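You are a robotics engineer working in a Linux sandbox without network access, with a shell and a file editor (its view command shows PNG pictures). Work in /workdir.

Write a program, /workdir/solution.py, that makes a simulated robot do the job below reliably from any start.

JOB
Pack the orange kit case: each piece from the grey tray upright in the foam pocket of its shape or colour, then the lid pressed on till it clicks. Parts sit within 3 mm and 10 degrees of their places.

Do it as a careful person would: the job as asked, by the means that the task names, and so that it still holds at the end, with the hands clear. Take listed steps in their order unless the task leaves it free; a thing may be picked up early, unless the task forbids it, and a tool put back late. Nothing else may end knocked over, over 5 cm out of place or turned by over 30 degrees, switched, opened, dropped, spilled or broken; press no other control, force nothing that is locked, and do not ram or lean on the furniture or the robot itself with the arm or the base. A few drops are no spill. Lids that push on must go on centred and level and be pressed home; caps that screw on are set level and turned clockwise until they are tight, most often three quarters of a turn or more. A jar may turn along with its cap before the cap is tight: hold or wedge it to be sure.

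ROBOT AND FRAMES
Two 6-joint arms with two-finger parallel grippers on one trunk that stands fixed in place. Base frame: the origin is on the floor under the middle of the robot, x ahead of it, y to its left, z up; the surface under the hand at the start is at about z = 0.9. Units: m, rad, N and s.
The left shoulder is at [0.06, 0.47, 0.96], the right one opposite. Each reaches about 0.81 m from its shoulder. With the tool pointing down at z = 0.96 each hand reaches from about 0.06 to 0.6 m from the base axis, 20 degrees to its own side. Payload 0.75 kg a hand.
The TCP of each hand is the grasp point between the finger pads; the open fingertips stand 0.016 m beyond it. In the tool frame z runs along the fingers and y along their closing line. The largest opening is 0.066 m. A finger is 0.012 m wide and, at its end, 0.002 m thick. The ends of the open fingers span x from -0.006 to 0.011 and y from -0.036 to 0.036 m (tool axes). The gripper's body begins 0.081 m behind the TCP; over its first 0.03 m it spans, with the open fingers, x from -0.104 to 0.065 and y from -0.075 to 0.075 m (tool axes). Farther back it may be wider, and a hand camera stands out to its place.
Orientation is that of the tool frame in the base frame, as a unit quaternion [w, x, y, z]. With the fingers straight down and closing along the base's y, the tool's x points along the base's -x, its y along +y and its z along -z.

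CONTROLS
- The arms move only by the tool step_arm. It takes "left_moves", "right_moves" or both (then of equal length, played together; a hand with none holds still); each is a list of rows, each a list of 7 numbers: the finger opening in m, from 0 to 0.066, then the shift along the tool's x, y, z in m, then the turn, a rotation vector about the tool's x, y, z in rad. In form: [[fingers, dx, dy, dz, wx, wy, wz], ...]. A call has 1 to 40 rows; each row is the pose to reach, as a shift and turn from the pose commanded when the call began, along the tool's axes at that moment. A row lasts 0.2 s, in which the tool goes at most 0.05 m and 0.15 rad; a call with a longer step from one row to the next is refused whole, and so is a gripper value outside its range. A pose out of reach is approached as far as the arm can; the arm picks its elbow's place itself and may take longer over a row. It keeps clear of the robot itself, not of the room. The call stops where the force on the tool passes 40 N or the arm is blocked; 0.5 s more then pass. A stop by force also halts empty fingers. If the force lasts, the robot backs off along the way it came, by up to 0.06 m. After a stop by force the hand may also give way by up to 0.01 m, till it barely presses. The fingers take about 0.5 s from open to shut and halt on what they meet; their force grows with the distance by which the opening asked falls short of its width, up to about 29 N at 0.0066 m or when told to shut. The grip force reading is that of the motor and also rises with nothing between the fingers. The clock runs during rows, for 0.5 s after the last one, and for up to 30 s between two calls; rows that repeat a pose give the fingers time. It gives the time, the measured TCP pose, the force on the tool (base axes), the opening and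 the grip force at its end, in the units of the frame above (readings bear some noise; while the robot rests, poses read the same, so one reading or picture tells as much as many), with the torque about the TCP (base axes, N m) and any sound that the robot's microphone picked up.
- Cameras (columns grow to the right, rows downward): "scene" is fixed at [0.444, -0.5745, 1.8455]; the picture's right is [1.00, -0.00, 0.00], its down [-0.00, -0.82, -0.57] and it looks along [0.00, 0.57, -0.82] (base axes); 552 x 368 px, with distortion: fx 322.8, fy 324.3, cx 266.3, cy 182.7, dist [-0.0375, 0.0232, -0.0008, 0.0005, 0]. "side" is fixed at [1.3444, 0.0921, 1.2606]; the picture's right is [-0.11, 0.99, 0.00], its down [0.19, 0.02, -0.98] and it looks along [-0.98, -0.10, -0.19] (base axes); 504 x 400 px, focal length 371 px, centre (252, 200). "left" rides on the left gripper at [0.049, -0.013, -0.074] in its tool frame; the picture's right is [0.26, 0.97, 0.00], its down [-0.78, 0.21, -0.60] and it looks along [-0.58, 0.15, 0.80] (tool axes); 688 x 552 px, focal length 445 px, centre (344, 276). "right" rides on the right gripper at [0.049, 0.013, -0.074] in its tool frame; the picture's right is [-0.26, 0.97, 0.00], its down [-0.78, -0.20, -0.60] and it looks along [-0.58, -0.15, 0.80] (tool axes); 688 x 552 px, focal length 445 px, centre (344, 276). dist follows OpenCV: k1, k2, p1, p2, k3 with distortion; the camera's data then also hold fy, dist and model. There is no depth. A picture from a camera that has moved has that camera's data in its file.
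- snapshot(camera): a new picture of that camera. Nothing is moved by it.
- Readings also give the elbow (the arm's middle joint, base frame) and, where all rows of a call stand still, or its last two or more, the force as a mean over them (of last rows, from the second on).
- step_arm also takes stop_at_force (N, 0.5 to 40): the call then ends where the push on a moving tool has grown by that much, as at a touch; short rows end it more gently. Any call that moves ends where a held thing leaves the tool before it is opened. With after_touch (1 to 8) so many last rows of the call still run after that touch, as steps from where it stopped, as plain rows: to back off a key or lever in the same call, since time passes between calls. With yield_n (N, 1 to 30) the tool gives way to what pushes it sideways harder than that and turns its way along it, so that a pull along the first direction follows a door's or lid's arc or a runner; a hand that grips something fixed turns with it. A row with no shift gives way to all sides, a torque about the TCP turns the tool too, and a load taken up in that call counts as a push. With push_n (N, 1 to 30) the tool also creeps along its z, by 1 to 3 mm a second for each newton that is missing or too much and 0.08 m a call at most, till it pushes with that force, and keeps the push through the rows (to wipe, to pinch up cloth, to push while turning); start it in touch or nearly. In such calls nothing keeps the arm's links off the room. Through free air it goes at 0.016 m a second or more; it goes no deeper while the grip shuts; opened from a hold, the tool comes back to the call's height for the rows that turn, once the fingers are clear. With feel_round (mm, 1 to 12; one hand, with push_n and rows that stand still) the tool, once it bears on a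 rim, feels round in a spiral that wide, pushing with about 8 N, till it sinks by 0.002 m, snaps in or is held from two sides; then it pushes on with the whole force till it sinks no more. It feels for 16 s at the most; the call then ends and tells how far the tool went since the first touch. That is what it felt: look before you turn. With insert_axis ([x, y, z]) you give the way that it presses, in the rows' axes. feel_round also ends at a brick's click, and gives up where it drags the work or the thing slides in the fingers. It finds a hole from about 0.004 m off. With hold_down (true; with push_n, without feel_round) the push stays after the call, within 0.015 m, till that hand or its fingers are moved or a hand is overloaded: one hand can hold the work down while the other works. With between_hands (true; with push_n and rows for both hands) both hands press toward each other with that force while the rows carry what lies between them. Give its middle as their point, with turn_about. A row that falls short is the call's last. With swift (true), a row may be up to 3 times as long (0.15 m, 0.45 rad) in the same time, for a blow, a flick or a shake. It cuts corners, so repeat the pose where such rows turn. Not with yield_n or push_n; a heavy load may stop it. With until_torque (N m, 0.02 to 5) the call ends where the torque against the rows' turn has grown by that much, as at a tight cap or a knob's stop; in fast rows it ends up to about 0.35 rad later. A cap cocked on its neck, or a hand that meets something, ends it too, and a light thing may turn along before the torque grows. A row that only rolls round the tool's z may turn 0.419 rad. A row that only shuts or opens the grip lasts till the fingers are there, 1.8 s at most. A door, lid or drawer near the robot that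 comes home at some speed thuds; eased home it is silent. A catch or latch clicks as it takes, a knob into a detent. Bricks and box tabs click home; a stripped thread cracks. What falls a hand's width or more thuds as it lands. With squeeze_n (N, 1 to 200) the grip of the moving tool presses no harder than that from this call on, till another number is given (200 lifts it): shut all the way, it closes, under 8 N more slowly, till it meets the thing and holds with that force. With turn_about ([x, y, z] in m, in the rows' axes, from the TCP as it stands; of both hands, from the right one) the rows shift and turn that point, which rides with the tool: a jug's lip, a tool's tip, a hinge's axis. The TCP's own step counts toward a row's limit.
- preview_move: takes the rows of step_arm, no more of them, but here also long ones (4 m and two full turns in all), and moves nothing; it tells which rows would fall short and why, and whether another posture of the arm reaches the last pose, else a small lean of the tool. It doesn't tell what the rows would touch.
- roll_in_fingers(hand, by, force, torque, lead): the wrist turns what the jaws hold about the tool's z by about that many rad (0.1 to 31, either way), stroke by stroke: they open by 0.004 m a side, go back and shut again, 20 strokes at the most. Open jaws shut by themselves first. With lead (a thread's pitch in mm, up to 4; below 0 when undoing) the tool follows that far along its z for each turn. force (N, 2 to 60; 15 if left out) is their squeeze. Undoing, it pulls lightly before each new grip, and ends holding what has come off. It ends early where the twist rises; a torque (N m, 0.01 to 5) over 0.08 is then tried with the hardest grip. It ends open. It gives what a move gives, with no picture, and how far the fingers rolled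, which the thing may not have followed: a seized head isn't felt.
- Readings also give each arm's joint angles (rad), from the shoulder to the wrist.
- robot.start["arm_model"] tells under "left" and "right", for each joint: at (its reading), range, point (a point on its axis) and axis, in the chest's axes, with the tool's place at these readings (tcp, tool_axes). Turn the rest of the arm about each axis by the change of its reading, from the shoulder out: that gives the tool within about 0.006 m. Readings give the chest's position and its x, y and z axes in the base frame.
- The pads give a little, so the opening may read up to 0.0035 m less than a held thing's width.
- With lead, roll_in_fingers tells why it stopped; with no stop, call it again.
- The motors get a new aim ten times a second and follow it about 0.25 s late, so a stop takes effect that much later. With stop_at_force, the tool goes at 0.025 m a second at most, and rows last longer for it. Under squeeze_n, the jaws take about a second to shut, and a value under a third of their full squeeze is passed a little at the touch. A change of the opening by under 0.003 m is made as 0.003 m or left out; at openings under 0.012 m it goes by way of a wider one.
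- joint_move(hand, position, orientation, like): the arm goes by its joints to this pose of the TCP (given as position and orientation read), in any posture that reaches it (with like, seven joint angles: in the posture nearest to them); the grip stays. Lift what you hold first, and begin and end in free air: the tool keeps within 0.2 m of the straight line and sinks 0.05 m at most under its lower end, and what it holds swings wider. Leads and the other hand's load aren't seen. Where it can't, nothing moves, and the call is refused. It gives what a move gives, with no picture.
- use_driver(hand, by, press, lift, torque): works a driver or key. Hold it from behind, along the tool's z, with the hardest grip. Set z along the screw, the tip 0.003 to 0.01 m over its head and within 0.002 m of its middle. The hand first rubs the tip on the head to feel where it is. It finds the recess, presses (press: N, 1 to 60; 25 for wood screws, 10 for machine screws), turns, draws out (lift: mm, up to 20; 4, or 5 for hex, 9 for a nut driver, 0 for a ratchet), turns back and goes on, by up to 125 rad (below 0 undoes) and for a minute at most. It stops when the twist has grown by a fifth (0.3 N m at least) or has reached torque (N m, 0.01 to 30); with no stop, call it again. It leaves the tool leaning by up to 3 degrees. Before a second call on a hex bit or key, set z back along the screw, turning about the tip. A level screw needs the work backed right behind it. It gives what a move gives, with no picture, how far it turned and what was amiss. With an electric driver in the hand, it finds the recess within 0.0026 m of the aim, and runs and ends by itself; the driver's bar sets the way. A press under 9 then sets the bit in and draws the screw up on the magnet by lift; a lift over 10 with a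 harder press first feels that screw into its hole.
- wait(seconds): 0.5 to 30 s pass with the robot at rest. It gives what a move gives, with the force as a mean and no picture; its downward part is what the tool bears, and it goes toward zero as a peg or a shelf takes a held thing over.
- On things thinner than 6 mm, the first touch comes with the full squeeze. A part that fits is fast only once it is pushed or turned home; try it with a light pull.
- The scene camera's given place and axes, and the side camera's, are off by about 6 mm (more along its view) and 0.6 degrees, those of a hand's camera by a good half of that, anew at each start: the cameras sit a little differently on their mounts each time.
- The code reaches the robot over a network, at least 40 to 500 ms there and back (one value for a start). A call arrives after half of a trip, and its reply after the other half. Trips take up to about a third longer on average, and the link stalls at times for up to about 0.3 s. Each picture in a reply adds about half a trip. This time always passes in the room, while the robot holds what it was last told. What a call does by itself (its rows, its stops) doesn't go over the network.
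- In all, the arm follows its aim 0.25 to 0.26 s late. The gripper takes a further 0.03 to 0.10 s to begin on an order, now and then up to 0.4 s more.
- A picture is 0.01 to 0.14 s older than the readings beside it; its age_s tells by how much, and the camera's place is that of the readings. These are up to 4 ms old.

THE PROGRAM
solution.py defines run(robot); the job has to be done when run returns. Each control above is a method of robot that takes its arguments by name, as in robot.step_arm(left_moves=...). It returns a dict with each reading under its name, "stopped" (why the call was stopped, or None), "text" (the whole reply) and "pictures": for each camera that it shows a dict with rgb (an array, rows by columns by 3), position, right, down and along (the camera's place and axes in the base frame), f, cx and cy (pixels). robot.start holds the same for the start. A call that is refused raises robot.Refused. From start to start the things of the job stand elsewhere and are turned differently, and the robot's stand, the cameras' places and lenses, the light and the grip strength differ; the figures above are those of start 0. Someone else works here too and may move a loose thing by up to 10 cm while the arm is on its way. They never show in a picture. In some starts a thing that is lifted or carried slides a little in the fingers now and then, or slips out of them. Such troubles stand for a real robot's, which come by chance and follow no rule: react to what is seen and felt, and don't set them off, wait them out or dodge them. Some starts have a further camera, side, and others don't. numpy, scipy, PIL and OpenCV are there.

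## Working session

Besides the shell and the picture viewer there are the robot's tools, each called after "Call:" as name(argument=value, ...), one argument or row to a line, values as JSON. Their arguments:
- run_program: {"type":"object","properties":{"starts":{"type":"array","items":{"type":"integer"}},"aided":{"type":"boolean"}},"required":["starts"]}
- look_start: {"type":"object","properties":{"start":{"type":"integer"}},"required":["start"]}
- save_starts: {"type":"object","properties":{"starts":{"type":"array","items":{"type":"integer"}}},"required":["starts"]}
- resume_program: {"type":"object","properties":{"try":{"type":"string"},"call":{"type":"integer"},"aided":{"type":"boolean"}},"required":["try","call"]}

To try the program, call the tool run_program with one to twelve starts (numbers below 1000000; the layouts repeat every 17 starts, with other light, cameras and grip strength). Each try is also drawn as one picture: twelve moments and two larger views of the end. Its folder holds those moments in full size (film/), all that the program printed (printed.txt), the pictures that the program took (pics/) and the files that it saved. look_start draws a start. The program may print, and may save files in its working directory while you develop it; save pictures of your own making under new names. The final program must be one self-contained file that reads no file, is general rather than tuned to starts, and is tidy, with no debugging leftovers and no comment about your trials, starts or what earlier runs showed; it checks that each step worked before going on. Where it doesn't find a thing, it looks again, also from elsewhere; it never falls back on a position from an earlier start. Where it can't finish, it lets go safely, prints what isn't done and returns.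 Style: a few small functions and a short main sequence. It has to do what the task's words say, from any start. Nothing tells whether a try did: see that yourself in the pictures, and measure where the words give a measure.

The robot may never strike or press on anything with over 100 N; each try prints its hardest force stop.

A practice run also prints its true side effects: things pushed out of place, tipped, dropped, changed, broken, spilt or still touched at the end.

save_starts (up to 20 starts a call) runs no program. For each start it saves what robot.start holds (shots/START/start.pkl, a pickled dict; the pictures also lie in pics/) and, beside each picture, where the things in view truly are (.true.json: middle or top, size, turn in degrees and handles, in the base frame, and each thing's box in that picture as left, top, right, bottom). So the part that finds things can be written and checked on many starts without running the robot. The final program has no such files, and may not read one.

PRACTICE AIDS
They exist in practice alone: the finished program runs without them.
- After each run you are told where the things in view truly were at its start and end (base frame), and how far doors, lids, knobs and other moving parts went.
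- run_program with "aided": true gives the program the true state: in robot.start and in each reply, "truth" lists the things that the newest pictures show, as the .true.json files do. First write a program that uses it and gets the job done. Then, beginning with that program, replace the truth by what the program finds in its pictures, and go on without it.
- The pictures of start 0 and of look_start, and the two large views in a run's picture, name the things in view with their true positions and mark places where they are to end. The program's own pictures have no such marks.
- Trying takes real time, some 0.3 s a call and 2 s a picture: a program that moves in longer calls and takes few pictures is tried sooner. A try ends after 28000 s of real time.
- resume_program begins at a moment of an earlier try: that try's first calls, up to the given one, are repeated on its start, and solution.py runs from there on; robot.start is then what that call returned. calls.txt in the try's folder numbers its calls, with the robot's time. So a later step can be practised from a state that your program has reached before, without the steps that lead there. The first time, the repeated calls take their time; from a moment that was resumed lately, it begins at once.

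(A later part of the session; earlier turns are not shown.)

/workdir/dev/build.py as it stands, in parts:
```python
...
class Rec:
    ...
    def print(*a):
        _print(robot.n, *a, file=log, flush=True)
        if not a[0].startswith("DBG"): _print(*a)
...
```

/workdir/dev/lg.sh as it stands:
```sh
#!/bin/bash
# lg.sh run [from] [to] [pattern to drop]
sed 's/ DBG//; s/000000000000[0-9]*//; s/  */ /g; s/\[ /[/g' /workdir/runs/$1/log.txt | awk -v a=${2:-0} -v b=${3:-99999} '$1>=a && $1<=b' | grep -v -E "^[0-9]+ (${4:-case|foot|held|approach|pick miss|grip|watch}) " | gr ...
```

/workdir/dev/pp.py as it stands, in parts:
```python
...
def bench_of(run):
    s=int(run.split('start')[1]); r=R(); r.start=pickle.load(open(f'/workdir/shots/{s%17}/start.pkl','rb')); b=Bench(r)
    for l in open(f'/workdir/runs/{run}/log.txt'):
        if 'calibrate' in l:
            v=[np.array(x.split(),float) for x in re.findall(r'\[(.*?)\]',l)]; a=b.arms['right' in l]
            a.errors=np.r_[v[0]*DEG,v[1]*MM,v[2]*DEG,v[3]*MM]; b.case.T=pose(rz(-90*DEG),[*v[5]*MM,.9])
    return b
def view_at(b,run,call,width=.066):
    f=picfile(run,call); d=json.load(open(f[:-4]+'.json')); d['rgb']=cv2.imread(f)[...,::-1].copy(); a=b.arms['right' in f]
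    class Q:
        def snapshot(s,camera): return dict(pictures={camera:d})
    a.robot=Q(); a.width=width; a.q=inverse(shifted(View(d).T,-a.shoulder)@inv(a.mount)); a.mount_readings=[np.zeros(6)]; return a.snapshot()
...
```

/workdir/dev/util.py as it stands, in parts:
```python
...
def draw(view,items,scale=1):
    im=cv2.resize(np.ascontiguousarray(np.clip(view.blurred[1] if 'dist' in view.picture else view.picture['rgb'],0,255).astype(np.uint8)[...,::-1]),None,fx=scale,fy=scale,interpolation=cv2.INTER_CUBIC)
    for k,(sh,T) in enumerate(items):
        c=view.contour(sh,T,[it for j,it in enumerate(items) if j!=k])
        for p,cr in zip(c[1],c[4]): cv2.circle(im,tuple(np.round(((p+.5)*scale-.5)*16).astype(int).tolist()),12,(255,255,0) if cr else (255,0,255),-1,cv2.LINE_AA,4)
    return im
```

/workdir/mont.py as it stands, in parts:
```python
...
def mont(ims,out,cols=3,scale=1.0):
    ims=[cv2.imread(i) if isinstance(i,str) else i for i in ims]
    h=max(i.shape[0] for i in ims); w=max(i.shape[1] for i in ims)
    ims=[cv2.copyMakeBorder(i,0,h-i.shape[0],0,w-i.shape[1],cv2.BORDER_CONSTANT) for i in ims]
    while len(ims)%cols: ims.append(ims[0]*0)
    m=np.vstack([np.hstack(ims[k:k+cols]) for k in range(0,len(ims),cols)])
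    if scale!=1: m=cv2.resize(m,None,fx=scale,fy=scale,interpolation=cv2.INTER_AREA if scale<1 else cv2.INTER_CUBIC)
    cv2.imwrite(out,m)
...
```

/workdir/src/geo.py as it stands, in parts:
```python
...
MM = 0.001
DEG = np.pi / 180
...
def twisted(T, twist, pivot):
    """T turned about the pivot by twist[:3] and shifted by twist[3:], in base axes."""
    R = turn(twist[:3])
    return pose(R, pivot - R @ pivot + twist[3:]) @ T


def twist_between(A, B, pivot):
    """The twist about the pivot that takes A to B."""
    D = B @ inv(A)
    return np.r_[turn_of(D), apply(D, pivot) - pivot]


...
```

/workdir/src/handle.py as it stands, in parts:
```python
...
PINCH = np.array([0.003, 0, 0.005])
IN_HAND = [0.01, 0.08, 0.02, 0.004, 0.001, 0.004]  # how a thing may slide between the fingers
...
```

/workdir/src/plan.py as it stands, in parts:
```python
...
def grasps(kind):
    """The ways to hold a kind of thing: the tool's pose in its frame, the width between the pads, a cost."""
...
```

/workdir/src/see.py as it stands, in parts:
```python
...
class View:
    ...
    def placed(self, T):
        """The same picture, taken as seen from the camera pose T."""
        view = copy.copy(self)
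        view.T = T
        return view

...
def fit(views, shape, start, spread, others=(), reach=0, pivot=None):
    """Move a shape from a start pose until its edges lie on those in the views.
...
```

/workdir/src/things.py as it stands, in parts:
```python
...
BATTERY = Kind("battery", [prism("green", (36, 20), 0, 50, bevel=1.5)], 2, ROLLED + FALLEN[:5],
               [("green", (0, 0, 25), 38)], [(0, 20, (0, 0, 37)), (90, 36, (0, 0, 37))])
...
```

```bash
cd /workdir; ls runs | tail -20; dev/lg.sh 032_start3 100 260 xx | head -120
```

```text
028_start14
029_start14
030_start1
030_start14
031_start10
031_start15
031_start16
031_start6
032_start0
032_start1
032_start11
032_start12
032_start2
032_start3
032_start4
032_start5
032_start6
032_start7
032_start8
032_start9
101 case 0.77 1140 0.77 1140 [0. -0.3 -0.1 -0.1 -0.2 0.1]
101 seated meter 0.63 673 [0.1 -0.4 -0.1 1.3 1. -0.5]
103 locate battery 0.57 154 True [562.6 111. 923.2] 0.0
103 hop battery left slant 20 0.02 12.1 False [375.4 54.7]
106 approach 0.48 167 [1.3 -0.1 -0.3 3.8 1.3 -0.5]
108 pick miss [0.1 -0.2 1. ]
109 grip 0.0192 0.02 33.2 [-0.3 0. -0.1]
111 held battery 0.62 0.67 111 [0.1 -1.6 -1.1 2.4 -0.1 -3. ]
113 held battery 0.67 0.82 110 [-0.6 0.8 -2.2 -0.3 0.9 0.1]
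115 set down [1. -0.9 0. ]
119 locate battery 0.67 198 False [377. 52. 920.7] 1.7
121 locate battery 0.8 154 True [374.6 52.6 922.3] 0.0
121 hop battery right slant 35 0.036 6.5 True [556.2 -79.6]
125 approach 0.62 112 [-0.2 0. 0.7 2. 2.4 1. ]
129 pick miss [-1. -0.6 -0.7]
130 grip 0.035 0.036 33.4 [-1.2 -1.3 -1.9]
132 held battery 0.16 0.26 96 [-0.1 1.3 0.5 -4.7 0.1 -2.3]
134 held battery 0.32 0.3 96 [0. 0. -0. 0. 0.3 -0.3]
134 case 0.66 397 0.66 397 [-0.1 -0.2 0.1 0.3 -0.3 0. ]
136 held battery 0.3 0.3 96 [0. -0. -0.2 -0. -0.2 -0.2]
136 case 0.65 541 0.67 133 [0.2 -0.1 0.3 -0.5 0.5 0.8]
141 foot [-3. 0.9 20.6] [1.1 -1.3 0.1] [-6.3 -1.2 25.5]
142 foot [-3.7 2.1 19.5] [1.8 -2.1 -0. ] [-10. -5.2 27.7]
142 foot [-3.7 2.1 19.5] [1.8 -2.1 -0. ] [-10. -5.2 27.7]
142 foot [-3.7 2.1 19.5] [1.8 -2.1 -0. ] [-10. -5.2 27.7]
144 held battery 0.25 0.28 94 [-0.1 2.1 -1.3 -0.6 -1.4 -2.2]
144 case 0.57 362 0.57 362 [-0.1 -0.2 -0. 2.7 0.5 0.1]
146 held battery 0.22 0.26 99 [-0. 4.1 0.4 -0.7 1.1 -0.2]
146 case 0.6 506 0.7 114 [0.2 -0. 0.2 -0.2 0.3 0.1]
151 foot [-2.6 0.9 23.7] [1.2 -1.5 0.3] [-7.9 -3.4 24. ]
152 foot [-3. 4.9 23.5] [2. -2.6 0.1] [-7.6 -2.8 29.2]
153 foot [0.2 -9.2 17.8] [1.3 -0.6 2.2] [1.3 3.8 5.5]
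153 foot [0.2 -9.2 17.8] [1.3 -0.6 2.2] [1.3 3.8 5.5]
157 held battery 0.16 0.38 64 [0.1 0.7 0.7 -0.8 0.3 -3.5]
157 case 0.59 407 0.59 407 [-0.1 -0.1 -1. 0.2 -3.3 0.1]
159 held battery 0.22 0.3 93 [0.1 -2.2 -1.8 1.9 -0.4 -2.8]
159 case 0.54 532 0.49 103 [0.2 0.1 0.1 -0.2 0.2 0.2]
164 foot [-0. 3.2 30.3] [1.2 -2.2 0.2] [0.3 1.4 28. ]
165 foot [-2.5 2.4 26.4] [1.8 -2.8 0.1] [-6.5 -4.3 31.5]
166 STOP step_arm stopped in row 5 (right hand): it sank and bears again, or is held from two sides; the commanded pose is now the measured one
166 foot [-0.8 -12.6 21.4] [1.5 0.2 0.1] [-2.9 -1.9 -0.8]
166 foot [-0.8 -12.6 21.4] [1.5 0.2 0.1] [-2.9 -1.9 -0.8]
170 held battery 0.19 0.34 94 [0.1 -0.3 -0.5 -1.8 0.3 -0.8]
170 case 0.58 391 0.58 391 [-0.1 -0.1 -0.1 0.3 0.1 -0.1]
172 held battery 0.25 0.25 89 [-0.1 -1.3 0.4 0.4 -0. -2.8]
172 case 0.56 526 0.64 114 [0.2 -0.1 0.3 -0.2 0.4 0.1]
177 foot [-2.1 -0.5 26.1] [1.2 -1.4 0.3] [-5.8 -3. 26.8]
178 foot [-2.4 1.6 25.1] [1.8 -2.6 -0. ] [-8.1 -3.8 30.6]
179 foot [-10.3 -9. 14.7] [-0.4 1.3 -3.2] [-2. -2.4 9. ]
179 foot [-10.3 -9. 14.7] [-0.4 1.3 -3.2] [-2. -2.4 9. ]
183 held battery 0.19 0.24 88 [-0. -4. 0.8 -2.1 -0.7 -4.3]
183 case 0.06 449 0.06 448 [0.1 -0. 0.4 -1.3 -1.2 -0.2]
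183 case 0.41 388 0.44 387 [-0.5 -0. -2.2 -3.2 9. -1.2]
186 found case [517.9 -29.4 915.6] 0 0.7 1268
188 locate case 0.7 993 True [518. -29.3 916.1] 0.0
190 held battery 0.21 0.43 54 [0.1 -2. -1. -0.9 0.3 -1.9]
197 set down [71.8 -82. 101.8]
201 locate sealant 0.51 337 True [435.7 392.1 928.5] 0.0
201 gone cold transmitter 0.16 251
201 hop sealant left slant 5 0.029 11.3 False [375.4 18.7]
203 approach 0.48 332 [0. -0.3 -0.1 -0.5 -0.2 1.2]
205 pick miss [-0.3 -0.1 -0.7]
206 grip 0.0274 0.029 32.6 [-0.3 -0.1 -1.1]
208 held sealant 0.42 0.44 194 [0. 0.5 0. -0.2 0.5 1.8]
210 held sealant 0.47 0.47 197 [0. 0. 0. -0.1 0.1 0.8]
217 set down [60.7 83.3 110.7]
218 heard: thud
221 found cold transmitter [410.2 117.9 929. ] 0 0.61 102
223 locate sealant 0.51 288 False [432.3 104.5 928.4] 1.5
225 locate sealant 0.51 362 True [434.5 100.1 929.4] 0.0
225 hop sealant left slant 5 0.029 11.3 False [375.4 18.7]
227 approach 0.55 298 [-0.4 -0.1 0.6 0.1 1.1 -1.7]
233 pick miss [-8.2 -35.9 32.1]
237 locate hot transmitter 0.59 154 True [589.1 166.1 925.7] 0.0
237 hop hot transmitter left slant 50 0.021 9.9 True [487.8 -31.5]
238 STOP step_arm stopped in row 5 (left hand): the force on the tool passed its limit at 65 N (the readings are from after the stop); the commanded pose is now the measu
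239 approach 0.66 245 [0.2 -0.2 0.1 -0.7 0.2 -0.7]
246 pick miss [5.2 4.1 -1.6]
256 locate cold transmitter 0.61 222 False [408.1 88.2 927.1] 0.8
258 locate cold transmitter 0.49 259 True [408.1 87.5 925.9] 0.0
258 gone sealant 0.18 239
258 found sealant [433.9 87.8 927.1] 2 0.57 214
258 hop cold transmitter right slant 40 0.021 8.3 True [485.3 -74.4]
```

```bash
cd /workdir; dev/lg.sh 032_start4 0 420 | head -150
```

```text
20 calibrate right 6 0.96 [0.3 0.1 -0.2 1.4 -0.2 -1.1] [-1. 0. 0.5] [-0.1 0. -0. ] [-0.4 -0.9 -1.8] [-0.8 -0.9 -2.3] [460.1 -74. ]
35 calibrate left 6 0.82 [0.9 -0. 0.2 0.1 -2.2 3.2] [-20.2 0.2 0.6] [-0.2 -0.1 0.1] [3.8 -1.9 -4. ] [3.2 -1.9 -3.6] [460.2 -74. ]
39 found lid [416.9 -117.1 935.2] 0 0.55 90
42 found meter [470.6 283.1 925.6] 1 0.55 616
42 found battery [405.1 345.7 923.4] 1 0.7 198
42 found cold transmitter [397.6 296. 930. ] 0 0.58 262
42 found union [392.5 406.6 922.1] 0 0.49 248
44 found sealant [484.3 404.4 927.4] 1 0.47 358
44 found hot transmitter [416.4 177.5 928.7] 1 0.63 109
48 found union [302.9 397.7 924.1] 1 0.46 252
62 found radio [426.4 76.5 918.8] 28 0.73 176
64 locate meter 0.58 604 True [469.6 283.2 926.7] 0.0
64 hop meter left slant 5 0.04 13.0 False [308.2 38. ]
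75 set down [-0.3 0.3 -0.1]
79 locate meter 0.57 557 False [307.5 38.8 922.9] 0.2
81 locate meter 0.62 593 True [307.9 38.3 921.9] 0.0
81 hop meter right slant -30 0.04 7.9 True [497.5 -25.5]
105 seated meter 0.66 545 [-0.3 -0.3 -0.2 0.9 -0.5 -0.2]
108 locate battery 0.6 198 True [402.3 344.7 927.7] 0.0
110 locate sealant 0.43 363 True [484.6 403.8 925.6] 0.0
112 locate hot transmitter 0.5 254 True [416.9 177.9 929.6] 0.0
114 locate cold transmitter 0.54 261 True [397.4 295.9 929.7] 0.0
116 not there radio
118 found radio [426. 60.2 919.9] 31 0.57 202
120 locate radio 0.67 219 True [412. 70.2 925.8] 0.0
122 locate union 0.49 250 True [391.6 405.6 923.5] 0.0
122 hop union left slant 35 0.021 8.3 True [429.5 -32.5]
143 seated union 0.48 197 [-0.5 1.5 -0.7 -0.7 -0.1 0.5]
145 locate union 0.51 248 True [302.2 396.8 922.6] 0.0
145 hop union left slant 20 0.021 5.4 True [428.8 16. ]
169 seated union 0.55 203 [0.7 1.5 0.3 -2.3 1.7 0.7]
171 locate battery 0.74 198 True [402.1 346.2 926.2] 0.0
171 hop battery left slant 5 0.02 12.2 False [308.2 6. ]
186 set down [0.7 -2.1 11.2]
190 locate battery 0.57 144 False [311.5 3.3 918.8] 0.6
192 locate battery 0.82 154 True [306.3 2.8 918.9] 0.0
192 hop battery right slant 10 0.036 7.4 True [497.6 -115.7]
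287 seated battery 0.76 184 [-1.6 0.1 -0.6 -1.1 -0.4 0.8]
290 locate sealant 0.49 358 True [484.3 403.7 926.2] 0.0
292 locate hot transmitter 0.56 260 True [416.7 178.1 930.2] 0.0
292 hop hot transmitter left slant 5 0.021 12.0 False [308.2 6. ]
303 set down [0.6 -0.1 0.3]
309 locate hot transmitter 0.49 255 False [309.1 5.6 925.3] 0.2
312 locate hot transmitter 0.56 255 True [309. 5.6 925.4] 0.0
312 hop hot transmitter right slant 5 0.021 7.5 True [430.5 -78.1]
333 seated hot transmitter 0.59 200 [-0.4 0.6 0.2 -0.1 0.8 0.4]
336 locate cold transmitter 0.53 259 True [396.8 295.6 930.3] 0.0
336 hop cold transmitter left slant 5 0.021 11.7 False [308.2 6. ]
342 STOP step_arm stopped in row 8 (left hand): the held thing left the tool; the commanded pose is now the measured one
343 lost cold transmitter
348 found cold transmitter [395.8 296.7 927.7] 0 0.57 263
350 locate radio 0.62 220 False [414.1 67.3 923.1] 3.8
352 locate radio 0.63 220 True [412.7 69.6 925.2] 0.0
352 hop radio left slant 10 0.022 13.0 False [308.2 6. ]
365 set down [-0.2 0.2 -2. ]
371 locate radio 0.7 178 False [307.1 6.8 925.6] 0.4
373 locate radio 0.75 220 True [307.3 7.1 925.5] 0.0
373 hop radio right slant 0 0.022 8.2 True [431.3 -164.2]
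413 found case [404.5 -31.5 914.5] 3 0.48 76
415 not there case
419 found case [389.7 -31.3 913.6] 2 0.45 207
```

```bash
cd /workdir; dev/lg.sh 032_start4 192 287 xx | head -70; dev/lg.sh 032_start4 373 440 xx | head -50; cd dev; python pp.py 032_start3 125 132 134 136 144 157
```

```text
192 locate battery 0.82 154 True [306.3 2.8 918.9] 0.0
192 hop battery right slant 10 0.036 7.4 True [497.6 -115.7]
196 approach 0.59 154 [-0.1 -0.3 0.7 3.5 3.5 3.4]
199 pick miss [1.2 0. 1.2]
200 grip 0.035 0.036 30.6 [1. 0.2 0.8]
202 held battery 0.69 0.69 105 [-0.2 0.3 -0. -0.8 -0.3 -1. ]
204 held battery 0.74 0.74 107 [-0. -0.1 0.2 0.3 0.1 0.1]
204 case 0.85 113 0.85 114 [0.2 -0.1 0.1 1.3 0.3 -1.1]
206 held battery 0.59 0.59 107 [-0. -0. -0.1 -0.1 -0.2 -0. ]
206 case 0.85 113 0.0 0 [0.2 -0.1 0. -0. -0. -1.1]
207 foot [-0.4 -0.6 5.4] [-0. 0.1 0.2] [4. 4.1 0.9]
208 foot [-0.8 0.1 -2.9] [0.4 -0.4 0. ] [3.5 2.6 0.8]
208 foot [-0.8 0.1 -2.9] [0.4 -0.4 0. ] [3.5 2.6 0.8]
209 foot [-0.1 0.1 -16.5] [0.3 -0.3 0.1] [0.6 0.3 0.3]
213 case 0.0 0 0.0 0 [0. 0. -0. 0. 0. 0.]
213 case 0.0 0 0.0 0 [0. 0. -0. 0. 0. 0.]
284 case 0.74 101 0.74 101 [-0.1 -0.2 -0.1 -0.6 -0.1 -0.1]
287 case 0.81 111 0.81 111 [0.3 -0. 0.1 0.6 0.3 -1.3]
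287 seated battery 0.76 184 [-1.6 0.1 -0.6 -1.1 -0.4 0.8]
373 locate radio 0.75 220 True [307.3 7.1 925.5] 0.0
373 hop radio right slant 0 0.022 8.2 True [431.3 -164.2]
375 approach 0.71 219 [0.1 0.4 1. 0.4 -0. -1.8]
377 pick miss [0.4 -0.8 -0.1]
378 grip 0.0209 0.022 31.0 [-0.4 -2. -0.1]
380 held radio 0.65 0.67 140 [-0.1 0.8 0.2 -1.8 -0.6 -0.2]
382 held radio 0.69 0.73 142 [0.3 -1.3 0.3 1.6 0.4 -2. ]
382 case 0.85 102 0.86 99 [0.1 -0.2 -0.2 -0.1 -0.2 0. ]
384 held radio 0.7 0.7 142 [0. -0.1 0. 0.1 0. -0. ]
384 case 0.82 111 0.0 0 [0.1 -0.2 -0. -0. 0. 0. ]
385 foot [-0.2 -0.4 5.3] [0.1 0.2 -0.2] [1.4 1.5 0.4]
386 foot [-0.1 0.1 -8.6] [0.1 0.1 -0. ] [0.7 0.5 1.2]
386 foot [-0.1 0.1 -8.6] [0.1 0.1 -0. ] [0.7 0.5 1.2]
387 foot [-0. 0.1 -16.4] [0.1 0.2 -0. ] [0.2 0. 0. ]
391 case 0.0 0 0.0 0 [0. 0. -0. 0. 0. 0.]
391 case 0.0 0 0.0 0 [0. 0. -0. 0. 0. 0.]
413 found case [404.5 -31.5 914.5] 3 0.48 76
415 not there case
419 found case [389.7 -31.3 913.6] 2 0.45 207
421 not there case
439 found case [422.1 -31.4 915.2] 2 0.48 444
```

View /workdir/v/a.png

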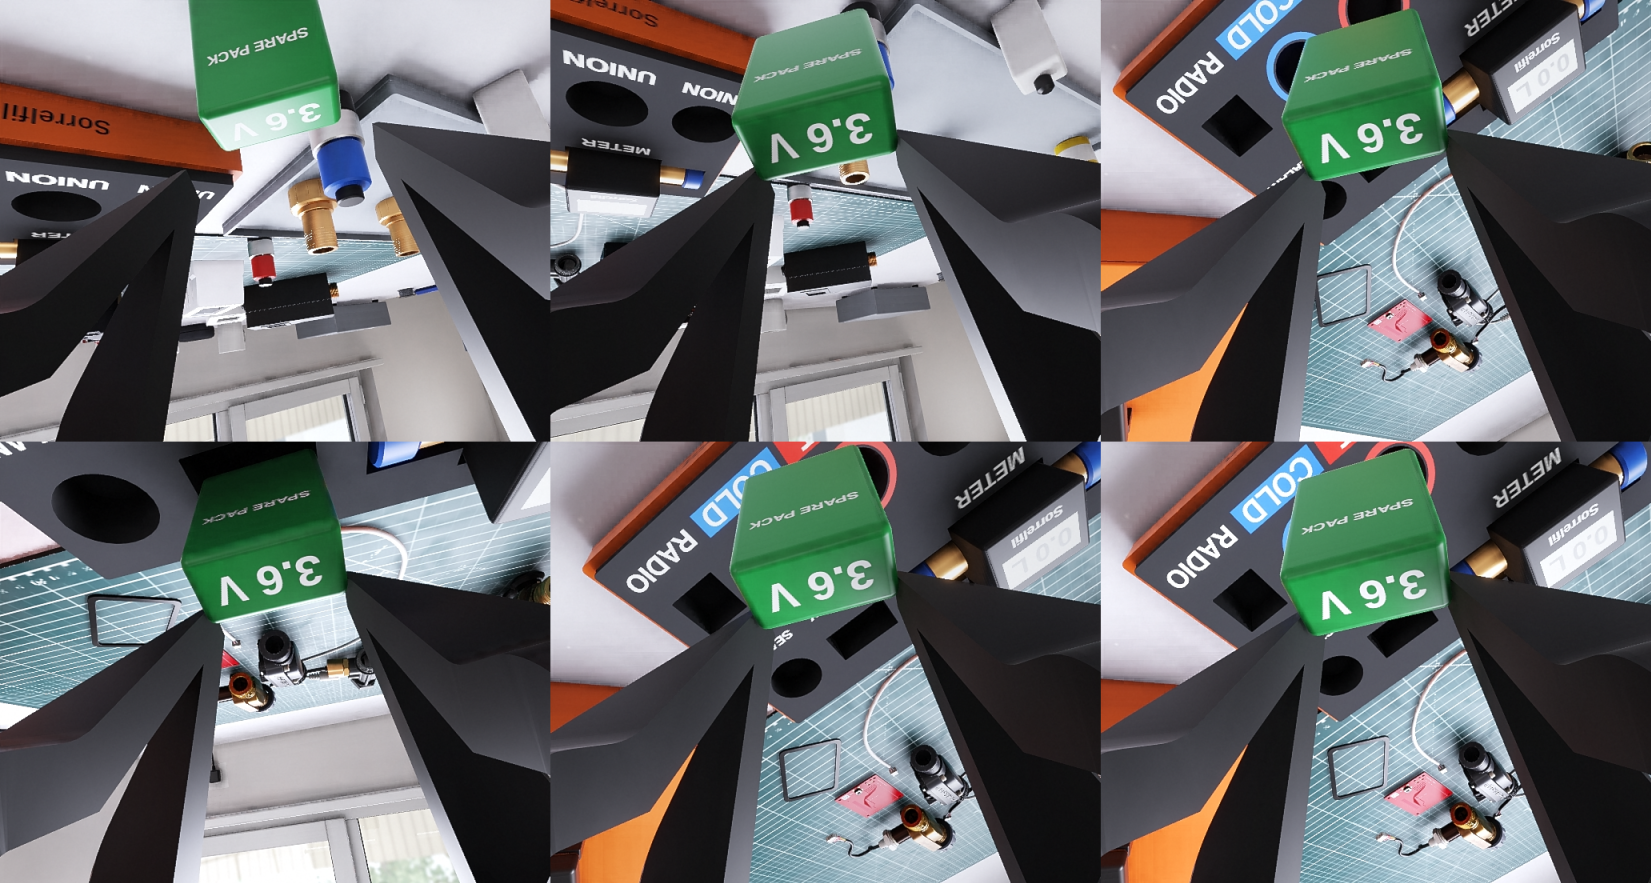

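```bash
cd /workdir/dev; cat harness.py | head -40; cat > u30.py <<'E'
from pp import *
import time
np.set_printoptions(precision=1,suppress=True,linewidth=160)
run='032_start3'; b=bench_of(run); a=b.arms[1]
ims=[]
for call in (132,134,136,144):
    v=view_at(b,run,call,.035).placed(a.camera)
    g=[g for g in grasps(BATTERY) if abs(g.width-.036)<1e-6 and g.cost<0.5 and abs(np.arctan2(-g.T[2,0],-g.T[2,2])/DEG-35)<1]
    held=inv(g[0].T)
    res=[]
    t=time.time()
    for pitch in (-30,-15,0,15,30):
        for dx,dz in ((0,0),(0,.008),(-.008,0),(.008,0)):
            T=twisted(held,np.r_[0,pitch*DEG,0,dx,0,dz],PINCH)
            m=fit([v],BATTERY.shape,T,IN_HAND,reach=40,pivot=PINCH); res.append((m.quality,m.count,pitch,dx,dz,m.T))
    res.sort(key=lambda r:-r[0]); print(call,time.time()-t)
    for r in res[:6]: print('  ',round(r[0],2),r[1:5],twist_between(held,r[5],PINCH)/([DEG]*3+[MM]*3))
    ims.append(draw(v,[(BATTERY.shape,res[0][5])],1))
mont(ims,'/workdir/v/a.png',2,1)
E
python u30.py
```

```text
from util import *
class Rec:
    """robot wrapper that logs calls and pictures"""
    def __init__(s,robot,budget=1500): s.r=robot; s.start=robot.start; s.Refused=robot.Refused; s.pics=[]; s.last=robot.start; s.n=0; s.end=time.time()+budget
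    def __getattr__(s,name):
        f=getattr(s.r,name)
        def g(**kw):
            if time.time()>s.end: s.end+=1e5; raise TimeoutError('budget')
            r=f(**kw); s.n+=1
            if name=='snapshot': s.truth=r.get('truth')
            else:
                s.last=r
                if r.get('stopped'): print('STOP',s.n,name,r['stopped'])
            return r
        return g
import copyreg,traceback,os
def _mk(picture,T,free,q):
    v=View(picture); v.T=T; v.free=free; v.q=q; return v
copyreg.pickle(View,lambda v:(_mk,(v.picture,v.T,v.free,getattr(v,'q',None))))
import things as _th
_K={k.name:k for k in vars(_th).values() if isinstance(k,Kind)}
def _kind(n): return _K[n]
copyreg.pickle(Kind,lambda k:(_kind,(k.name,)))
CUR=[None]
def _rec(): return CUR[0]
copyreg.pickle(Rec,lambda r:(_rec,()))
def checkpoint(robot,name,state):
    pickle.dump((robot.n,state),open(f'ck_{name}.pkl','wb')); print('CK',name,'call',robot.n,'t',robot.last['time_s'])
def restore(robot,path):
    CUR[0]=robot; robot.n,state=pickle.load(open('/workdir/runs/'+path,'rb')); return state
def tr(robot,kind,near):
    t=[t for t in robot.truth or [] if KINDS.get(t['name']) is kind]
    if not t: return None
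    t=min(t,key=lambda t:norm(t['centre']-near)); return np.array(t['centre'])*1000,t['yaw'],t['tilt']
def save(name,view,items,scale=1): cv2.imwrite(f'{name}.png',draw(view,items,scale))
132 0.16608810424804688
   0.31 (65, 30, -0.008, 0) [-0.4 22.9  0.8 -9.6 -0.8 -2.8]
   0.31 (67, 15, -0.008, 0) [-0.2 16.8  0.8 -9.5 -0.4 -1. ]
   0.31 (97, -15, 0, 0) [  0.1 -13.6   0.9  -1.1   0.5   0.1]
   0.3 (97, -15, -0.008, 0) [  0.  -13.1   1.   -1.4   0.5   0.6]
   0.29 (97, 0, -0.008, 0) [-0.2  0.   0.9 -6.   0.1 -0.1]
   0.29 (120, -30, 0, 0.008) [ -0.6 -27.8   0.9   3.8   0.9   9.2]
134 0.16074872016906738
   0.37 (129, -30, 0.008, 0) [ -0.7 -24.6   0.5  10.7  -0.1   4.6]
   0.36 (65, 30, -0.008, 0) [ -0.3  27.1   0.9 -10.4  -0.6  -0.1]
   0.36 (67, 15, -0.008, 0) [-0.1 17.3  1.  -9.5 -0.3 -1.4]
   0.35 (98, -15, 0, 0) [  0.2 -15.4   0.9   0.2   0.8  -2.1]
   0.35 (112, -30, 0, 0) [ -0.5 -26.    0.7   3.9   1.1   3.8]
   0.33 (114, -15, 0.008, 0) [  1.  -11.8   0.4   8.    0.    3.5]
136 0.15866303443908691
   0.37 (67, 15, -0.008, 0) [-0.2 15.4  0.6 -9.  -0.4 -2.6]
   0.36 (115, -15, 0.008, 0) [  0.7 -12.1   0.4   8.5  -0.4   3.4]
   0.35 (65, 30, -0.008, 0) [ -0.1  24.8   0.5 -10.   -0.6  -2. ]
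   0.33 (98, -15, 0, 0) [ -0.1 -15.5   0.7   0.1   0.4  -2. ]
   0.31 (120, -30, 0, 0.008) [ -1.2 -27.6   0.6   3.5   1.    9.5]
   0.31 (115, -30, 0.008, 0) [ -1.1 -30.6   0.7   7.3   0.2  -0.7]
144 0.1640465259552002
   0.36 (110, -15, 0.008, 0) [  0.4 -20.8  -0.9   8.1  -0.2  -3. ]
   0.35 (66, 15, -0.008, 0) [  0.2  18.2  -0.7 -10.    0.3  -2.3]
   0.35 (66, 30, -0.008, 0) [  0.2  28.3  -0.8 -10.7   0.   -1.4]
   0.34 (110, -15, 0, 0) [  0.3 -20.1  -0.5   7.9  -0.4  -2.3]
   0.33 (110, -30, 0, 0) [ -0.1 -27.2  -0.8   4.9   0.9  -0.8]
   0.32 (113, 0, 0, 0.008) [ 0.3 -5.  -0.9  5.8  0.   9.7]
```

```bash
cd /workdir/dev; cat > u31.py <<'E'
from pp import *
import time
np.set_printoptions(precision=1,suppress=True,linewidth=160)
run='032_start3'; b=bench_of(run); a=b.arms[1]
ims=[]
rng=np.random.default_rng(0)
for call in (132,134):
    v=view_at(b,run,call,.035).placed(a.camera)
    g=[g for g in grasps(BATTERY) if abs(g.width-.036)<1e-6 and g.cost<0.5 and abs(np.arctan2(-g.T[2,0],-g.T[2,2])/DEG-35)<1]
    held=inv(g[0].T)
    res=[]
    t=time.time()
    for k in range(400):
            tw=rng.normal(size=6)*[.03,.4,.05,.01,.001,.01]
            T=twisted(held,tw,PINCH)
            m=fit([v],BATTERY.shape,T,[.05,.2,.1,.008,.002,.008],reach=40,pivot=PINCH); res.append((m.quality,m.count,m.T))
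    res.sort(key=lambda r:-r[0]); print(call,time.time()-t)
    for r in res[:6]: print('  ',round(r[0],2),r[1],twist_between(held,r[2],PINCH)/([DEG]*3+[MM]*3))
    ims.append(draw(v,[(BATTERY.shape,held)],1))
    ims.append(draw(v,[(BATTERY.shape,res[0][2])],1))
mont(ims,'/workdir/v/a.png',2,1)
E
python u31.py
```

```text
132 3.185145616531372
   0.51 84 [-4.4 55.7 -4.1 16.9  0.4 15.8]
   0.51 60 [-1.8 50.3 -0.4 16.1  0.3 16.5]
   0.47 61 [ 0.  34.9  1.7 13.9  0.  17.6]
   0.46 61 [-0.1 38.4  1.7 14.2  0.1 17.9]
   0.46 61 [ 0.5 37.4  2.2 14.  -0.  18. ]
   0.46 62 [-0.1 33.9  1.6 13.8  0.  17.5]
134 3.178546190261841
   0.67 142 [ -1.2 -25.7   0.2  13.1   0.2  18.3]
   0.66 143 [ -1.2 -25.9   0.1  13.1   0.2  18.2]
   0.57 142 [ -0.5 -24.3   1.   12.4   0.3  19.9]
   0.55 144 [ -2.3 -26.9  -2.7  13.9   0.4  17.4]
   0.5 134 [  0.4 -20.    1.1  13.6  -0.   18.3]
   0.47 127 [  1.2 -17.    1.5  13.8  -0.2  18.3]
```

View /workdir/v/a.png

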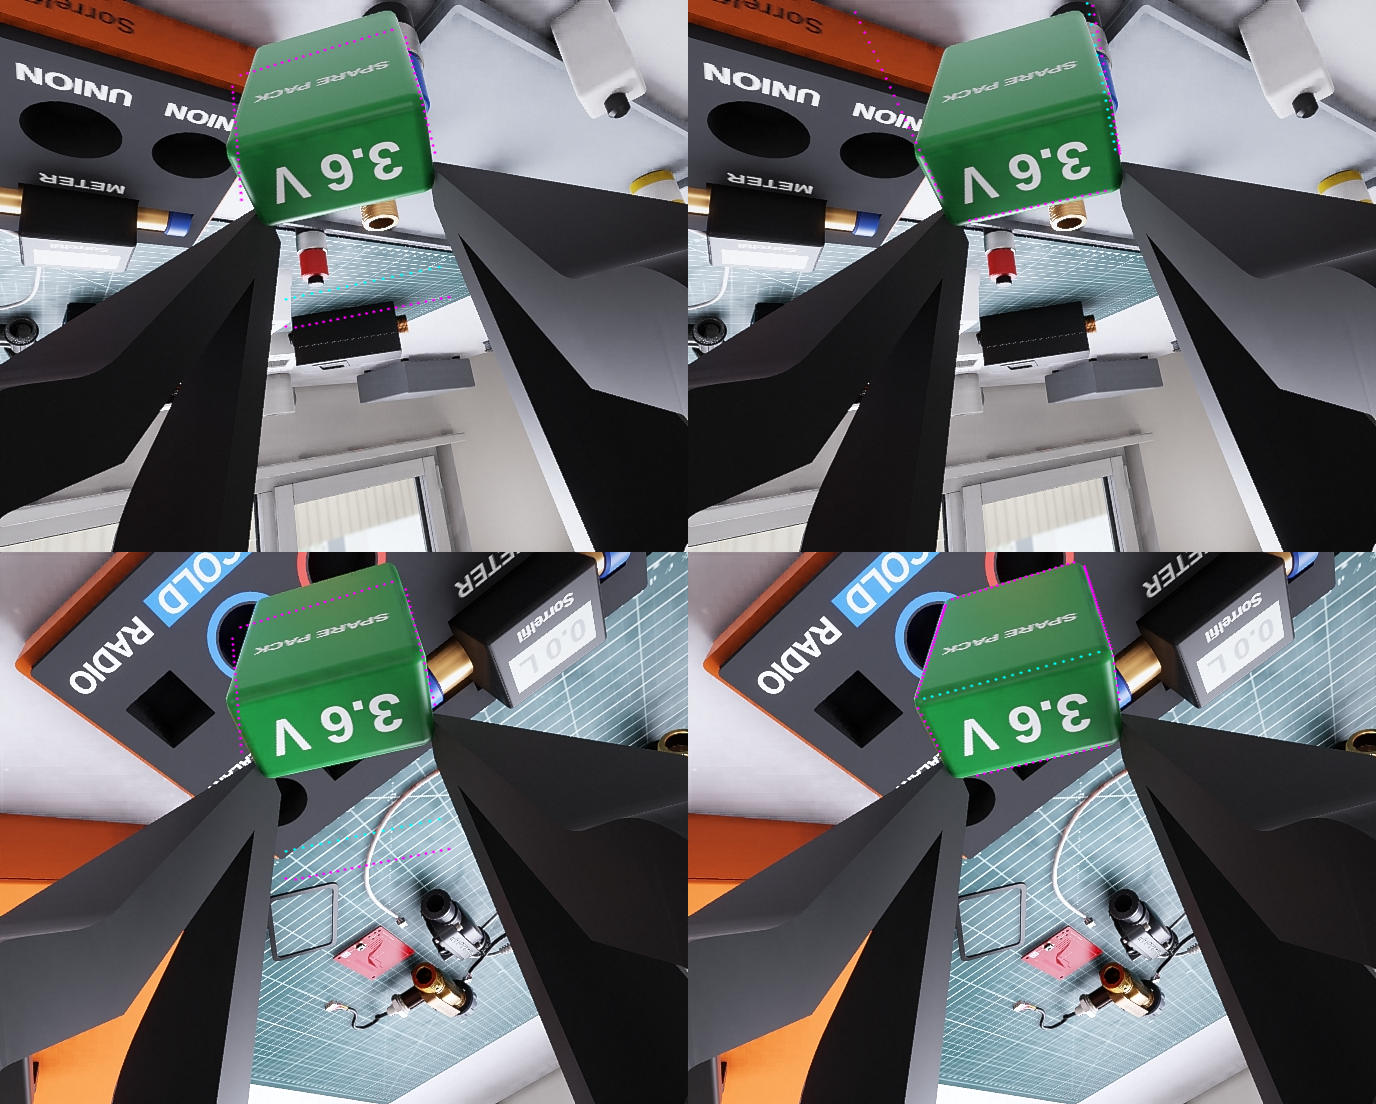

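```bash
cd /workdir; dev/lg.sh 032_start4 171 192 xx; cat runs/032_*/log.txt | grep "DBG held" | sed 's/ transmitter//' | awk '{q=($5>$6)?$5:$6; print $4,q,$7}' | sort -k1,1 -k2,2n | awk '{a[$1]=a[$1]" "$2; n[$1]++} END{for(k in a){split(a[k],v," "); print k,n[k],v[1],v[2],v[3],v[int(n[k]*0.1)],v[int(n[k]/2)],v[n[k]]}}'; grep -h "set down" runs/032_*/log.txt | sed 's/.*\[//; s/\]//' | awk '{print $3}' | sort -n | tr '\n' ' '; grep -c . runs/032_*/log.txt; grep -h -E "left the tool|lost|heard" runs/03[12]_*/log.txt | cut -c1-100 | sort -k3 | awk '{$1=""; print}' | uniq -c
```

```text
171 locate battery 0.74 198 True [402.1 346.2 926.2] 0.0
171 hop battery left slant 5 0.02 12.2 False [308.2 6. ]
173 approach 0.63 198 [-0.3 -0.7 3. 1.1 -3.1 -0.9]
175 pick miss [0.6 0.3 0.5]
176 grip 0.019 0.02 31.1 [0.5 -0. 0.2]
178 held battery 0.69 0.7 103 [0.1 -0.1 -0.2 1.5 -0.2 -2.5]
180 held battery 0.17 0.2 101 [-0. -2.8 -0.2 0.4 0.1 -5.4]
186 set down [0.7 -2.1 11.2]
190 locate battery 0.57 144 False [311.5 3.3 918.8] 0.6
192 locate battery 0.82 154 True [306.3 2.8 918.9] 0.0
192 hop battery right slant 10 0.036 7.4 True [497.6 -115.7]
union 73 0.38 0.4 0.42 0.43 0.53 0.73
sealant 52 0.34 0.36 0.39 0.41 0.48 0.54
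battery 64 0.2 0.24 0.25 0.28 0.63 0.9
lid 10 0.2 0.4 0.41 0.2 0.43 0.69
radio 55 0.5 0.51 0.52 0.54 0.61 0.78
meter 56 0.38 0.39 0.4 0.46 0.63 0.8
hot 40 0.23 0.31 0.32 0.33 0.56 0.74
cold 42 0.33 0.39 0.4 0.4 0.53 0.67
-3.2 -2. -1.7 -1.2 -1.2 -1.1 -1.1 -0.9 -0.9 -0.9 -0.9 -0.7 -0.6 -0.6 -0.4 -0.4 -0.4 -0.3 -0.3 -0.2 -0.2 -0.1 -0.1 0. 0. 0. 0.1 0.1 0.2 0.3 0.3 0.3 1.7 2.1 11.2 101.8 110.7 runs/032_start0/log.txt:231
runs/032_start1/log.txt:217
runs/032_start11/log.txt:233
runs/032_start12/log.txt:250
runs/032_start2/log.txt:220
runs/032_start3/log.txt:310
runs/032_start4/log.txt:282
runs/032_start5/log.txt:269
runs/032_start6/log.txt:211
runs/032_start7/log.txt:218
runs/032_start8/log.txt:219
runs/032_start9/log.txt:229
      2  DBG STOP step_arm stopped in row 10 (left hand): the held thing left the tool; the commanded pos
      1  DBG STOP step_arm stopped in row 5 (left hand): the held thing left the tool; the commanded pose
      1  DBG STOP step_arm stopped in row 6 (right hand): the held thing left the tool; the commanded pos
      1  DBG STOP step_arm stopped in row 6 (right hand): the held thing left the tool; the commanded pose
      3  DBG STOP step_arm stopped in row 7 (left hand): the held thing left the tool; the commanded pose
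      2  DBG STOP step_arm stopped in row 8 (left hand): the held thing left the tool; the commanded pose
      3  DBG STOP step_arm stopped in row 8 (right hand): the held thing left the tool; the commanded pos
     13  DBG heard: snap
      3  DBG heard: thud
      1  DBG heard: thud, thud, thud
      1  DBG lost battery
      4  DBG lost cold transmitter
      2  DBG lost lid
      2  DBG lost meter
      2  DBG lost sealant
      2  DBG lost union
```

```bash
cd /workdir; for f in runs/03[12]_*/log.txt; do grep -B1 -A2 -E "left the tool" $f | sed "s/ DBG//; s/STOP step_arm stopped in//; s/: the held.*//; s/  */ /g" | cut -c1-60 | tr '\n' '|' | sed "s/|--|/\n/g" ; echo " <$f"; done | grep row; grep -H "held lid" runs/032_*/log.txt | cut -c6-100; grep -H -E "held hot transmitter 0.[123]" runs/032_*/log.txt | cut -c6-100
```

```text
295 grip 0.0154 0.014 28.8 [-0.4 -0.2 -1.7]|296 row 8 (right hand)|297 lost lid|302 found lid [ 538.8 -272.1 936.3] 2 0.65 381
310 grip 0.0156 0.014 29.0 [-0.2 0.4 0.7]|311 row 8 (right hand)|312 lost lid|317 found lid [ 538.7 -273.9 935.8] 2 0.66 382| <runs/032_start0/log.txt
285 grip 0.0201 0.021 33.1 [0.1 0.3 0.7]|286 row 7 (left hand)|287 lost union|292 found union [525.1 201.3 926.3] 1 0.57 249| <runs/032_start1/log.txt
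154 grip 0.0273 0.029 25.9 [-0.1 -0.5 0.3]|155 row 8 (left hand)|156 lost sealant|161 found sealant [474.3 452.2 916.3] 91 0.59 325| <runs/032_start11/log.txt
52 grip 0.0396 0.04 28.0 [ 0.8 -0.4 -0.5]|53 row 7 (left hand)|54 lost meter|59 found meter [446.4 321.6 924.3] 2 0.64 565
72 grip 0.0191 0.02 27.5 [-0.2 -0.2 1.8]|73 row 6 (right hand)|74 lost battery|79 found battery [359.2 151.2 926.4] 0 0.73 144
156 held cold transmitter 0.45 0.45 153 [ 0. -0.1 0. -0. 0.1|157 row 10 (left hand)|158 lost cold transmitter|163 found cold transmitter [388.7 334.7 914.9] 93 0.62 227
353 grip 0.0396 0.04 27.6 [ 0. -1.1 -0.5]|354 row 7 (left hand)|355 lost meter|360 found meter [445.7 319.9 923.8] 0 0.57 556| <runs/032_start12/log.txt
146 grip 0.0274 0.029 32.9 [ 0.5 -0.4 0.2]|147 row 6 (right hand)|148 lost sealant|153 found sealant [369. -26.6 925.7] 1 0.5 348| <runs/032_start2/log.txt
341 grip 0.0224 0.021 31.2 [-0.9 0.4 0. ]|342 row 8 (left hand)|343 lost cold transmitter|348 found cold transmitter [395.8 296.7 927.7] 0 0.57 263
926 held cold transmitter 0.46 0.49 158 [-0.2 -1.6 -0.1 0.6 |927 row 10 (left hand)|928 lost cold transmitter|933 found cold transmitter [381.6 155.1 913. ] 93 0.72 210| <runs/032_start4/log.txt
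286 held union 0.62 0.62 146 [-0. -0.1 0. -0.5 -0.6 -0.2]|287 row 5 (left hand)|287 heard: thud|288 lost union| <runs/032_start5/log.txt
292 grip 0.0225 0.021 30.5 [ 0.8 -0.1 1. ]|293 row 8 (right hand)|294 lost cold transmitter|299 found cold transmitter [434.6 116.8 910.7] 106 0.65 233| <runs/032_start9/log.txt
032_start0/log.txt:326 DBG held lid 0.42 0.43 135 [ 0.1 -0.2 -0.   2.3 -0.8 -3. ]
032_start1/log.txt:329 DBG held lid 0.47 0.54 120 [-0.2 -0.   0.4  1.4  0.1 -1.4]
032_start11/log.txt:362 DBG held lid 0.31 0.41 111 [ 0.9  0.4  0.7  1.2  0.4 -4.2]
032_start12/log.txt:398 DBG held lid 0.53 0.53 101 [-0.2 -0.3  0.2  0.2  0.4 -0.8]
032_start2/log.txt:343 DBG held lid 0.47 0.48 88 [-0.2 -0.2  0.1  0.3  0.4 -0.8]
032_start5/log.txt:384 DBG held lid 0.4 0.37 109 [-0.3 -0.3 -0.1  0.  -0.3 -0.6]
032_start6/log.txt:311 DBG held lid 0.4 0.44 111 [-1.1 -0.2  0.3  0.5 -0.8 -0.7]
032_start7/log.txt:336 DBG held lid 0.66 0.69 53 [-0.2  0.6  0.2  1.7  0.  -1.2]
032_start8/log.txt:344 DBG held lid 0.4 0.42 84 [ 0.4  0.3  0.1  0.4 -0.7 -0.7]
032_start9/log.txt:362 DBG held lid 0.16 0.2 98 [-1.   0.   0.6 -0.2 -0.1 -1.1]
032_start0/log.txt:148 DBG held hot transmitter 0.33 0.34 188 [ 0.1 -0.1 -0.   0.2 -0.1 -0.4]
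032_start1/log.txt:174 DBG held hot transmitter 0.39 0.39 184 [-0. -0.  0. -0. -0.  0.]
032_start11/log.txt:174 DBG held hot transmitter 0.31 0.31 174 [ 0.1 -0.  -0.   0.  -0.  -0. ]
032_start12/log.txt:138 DBG held hot transmitter 0.37 0.37 192 [-0.3 -0.1  0.2  0.9  0.   0.8]
032_start4/log.txt:321 DBG held hot transmitter 0.38 0.4 163 [ 0.3 -0.9 -0.   0.7  0.2 -1. ]
032_start4/log.txt:323 DBG held hot transmitter 0.19 0.23 165 [-0.3  1.7  0.1  0.9  0.1 -1.5]
032_start5/log.txt:178 DBG held hot transmitter 0.32 0.33 172 [-0.   0.1 -0.   0.1 -0.  -0.3]
032_start5/log.txt:188 DBG held hot transmitter 0.32 0.32 170 [-0.   0.1  0.   0.1  0.  -0.3]
```

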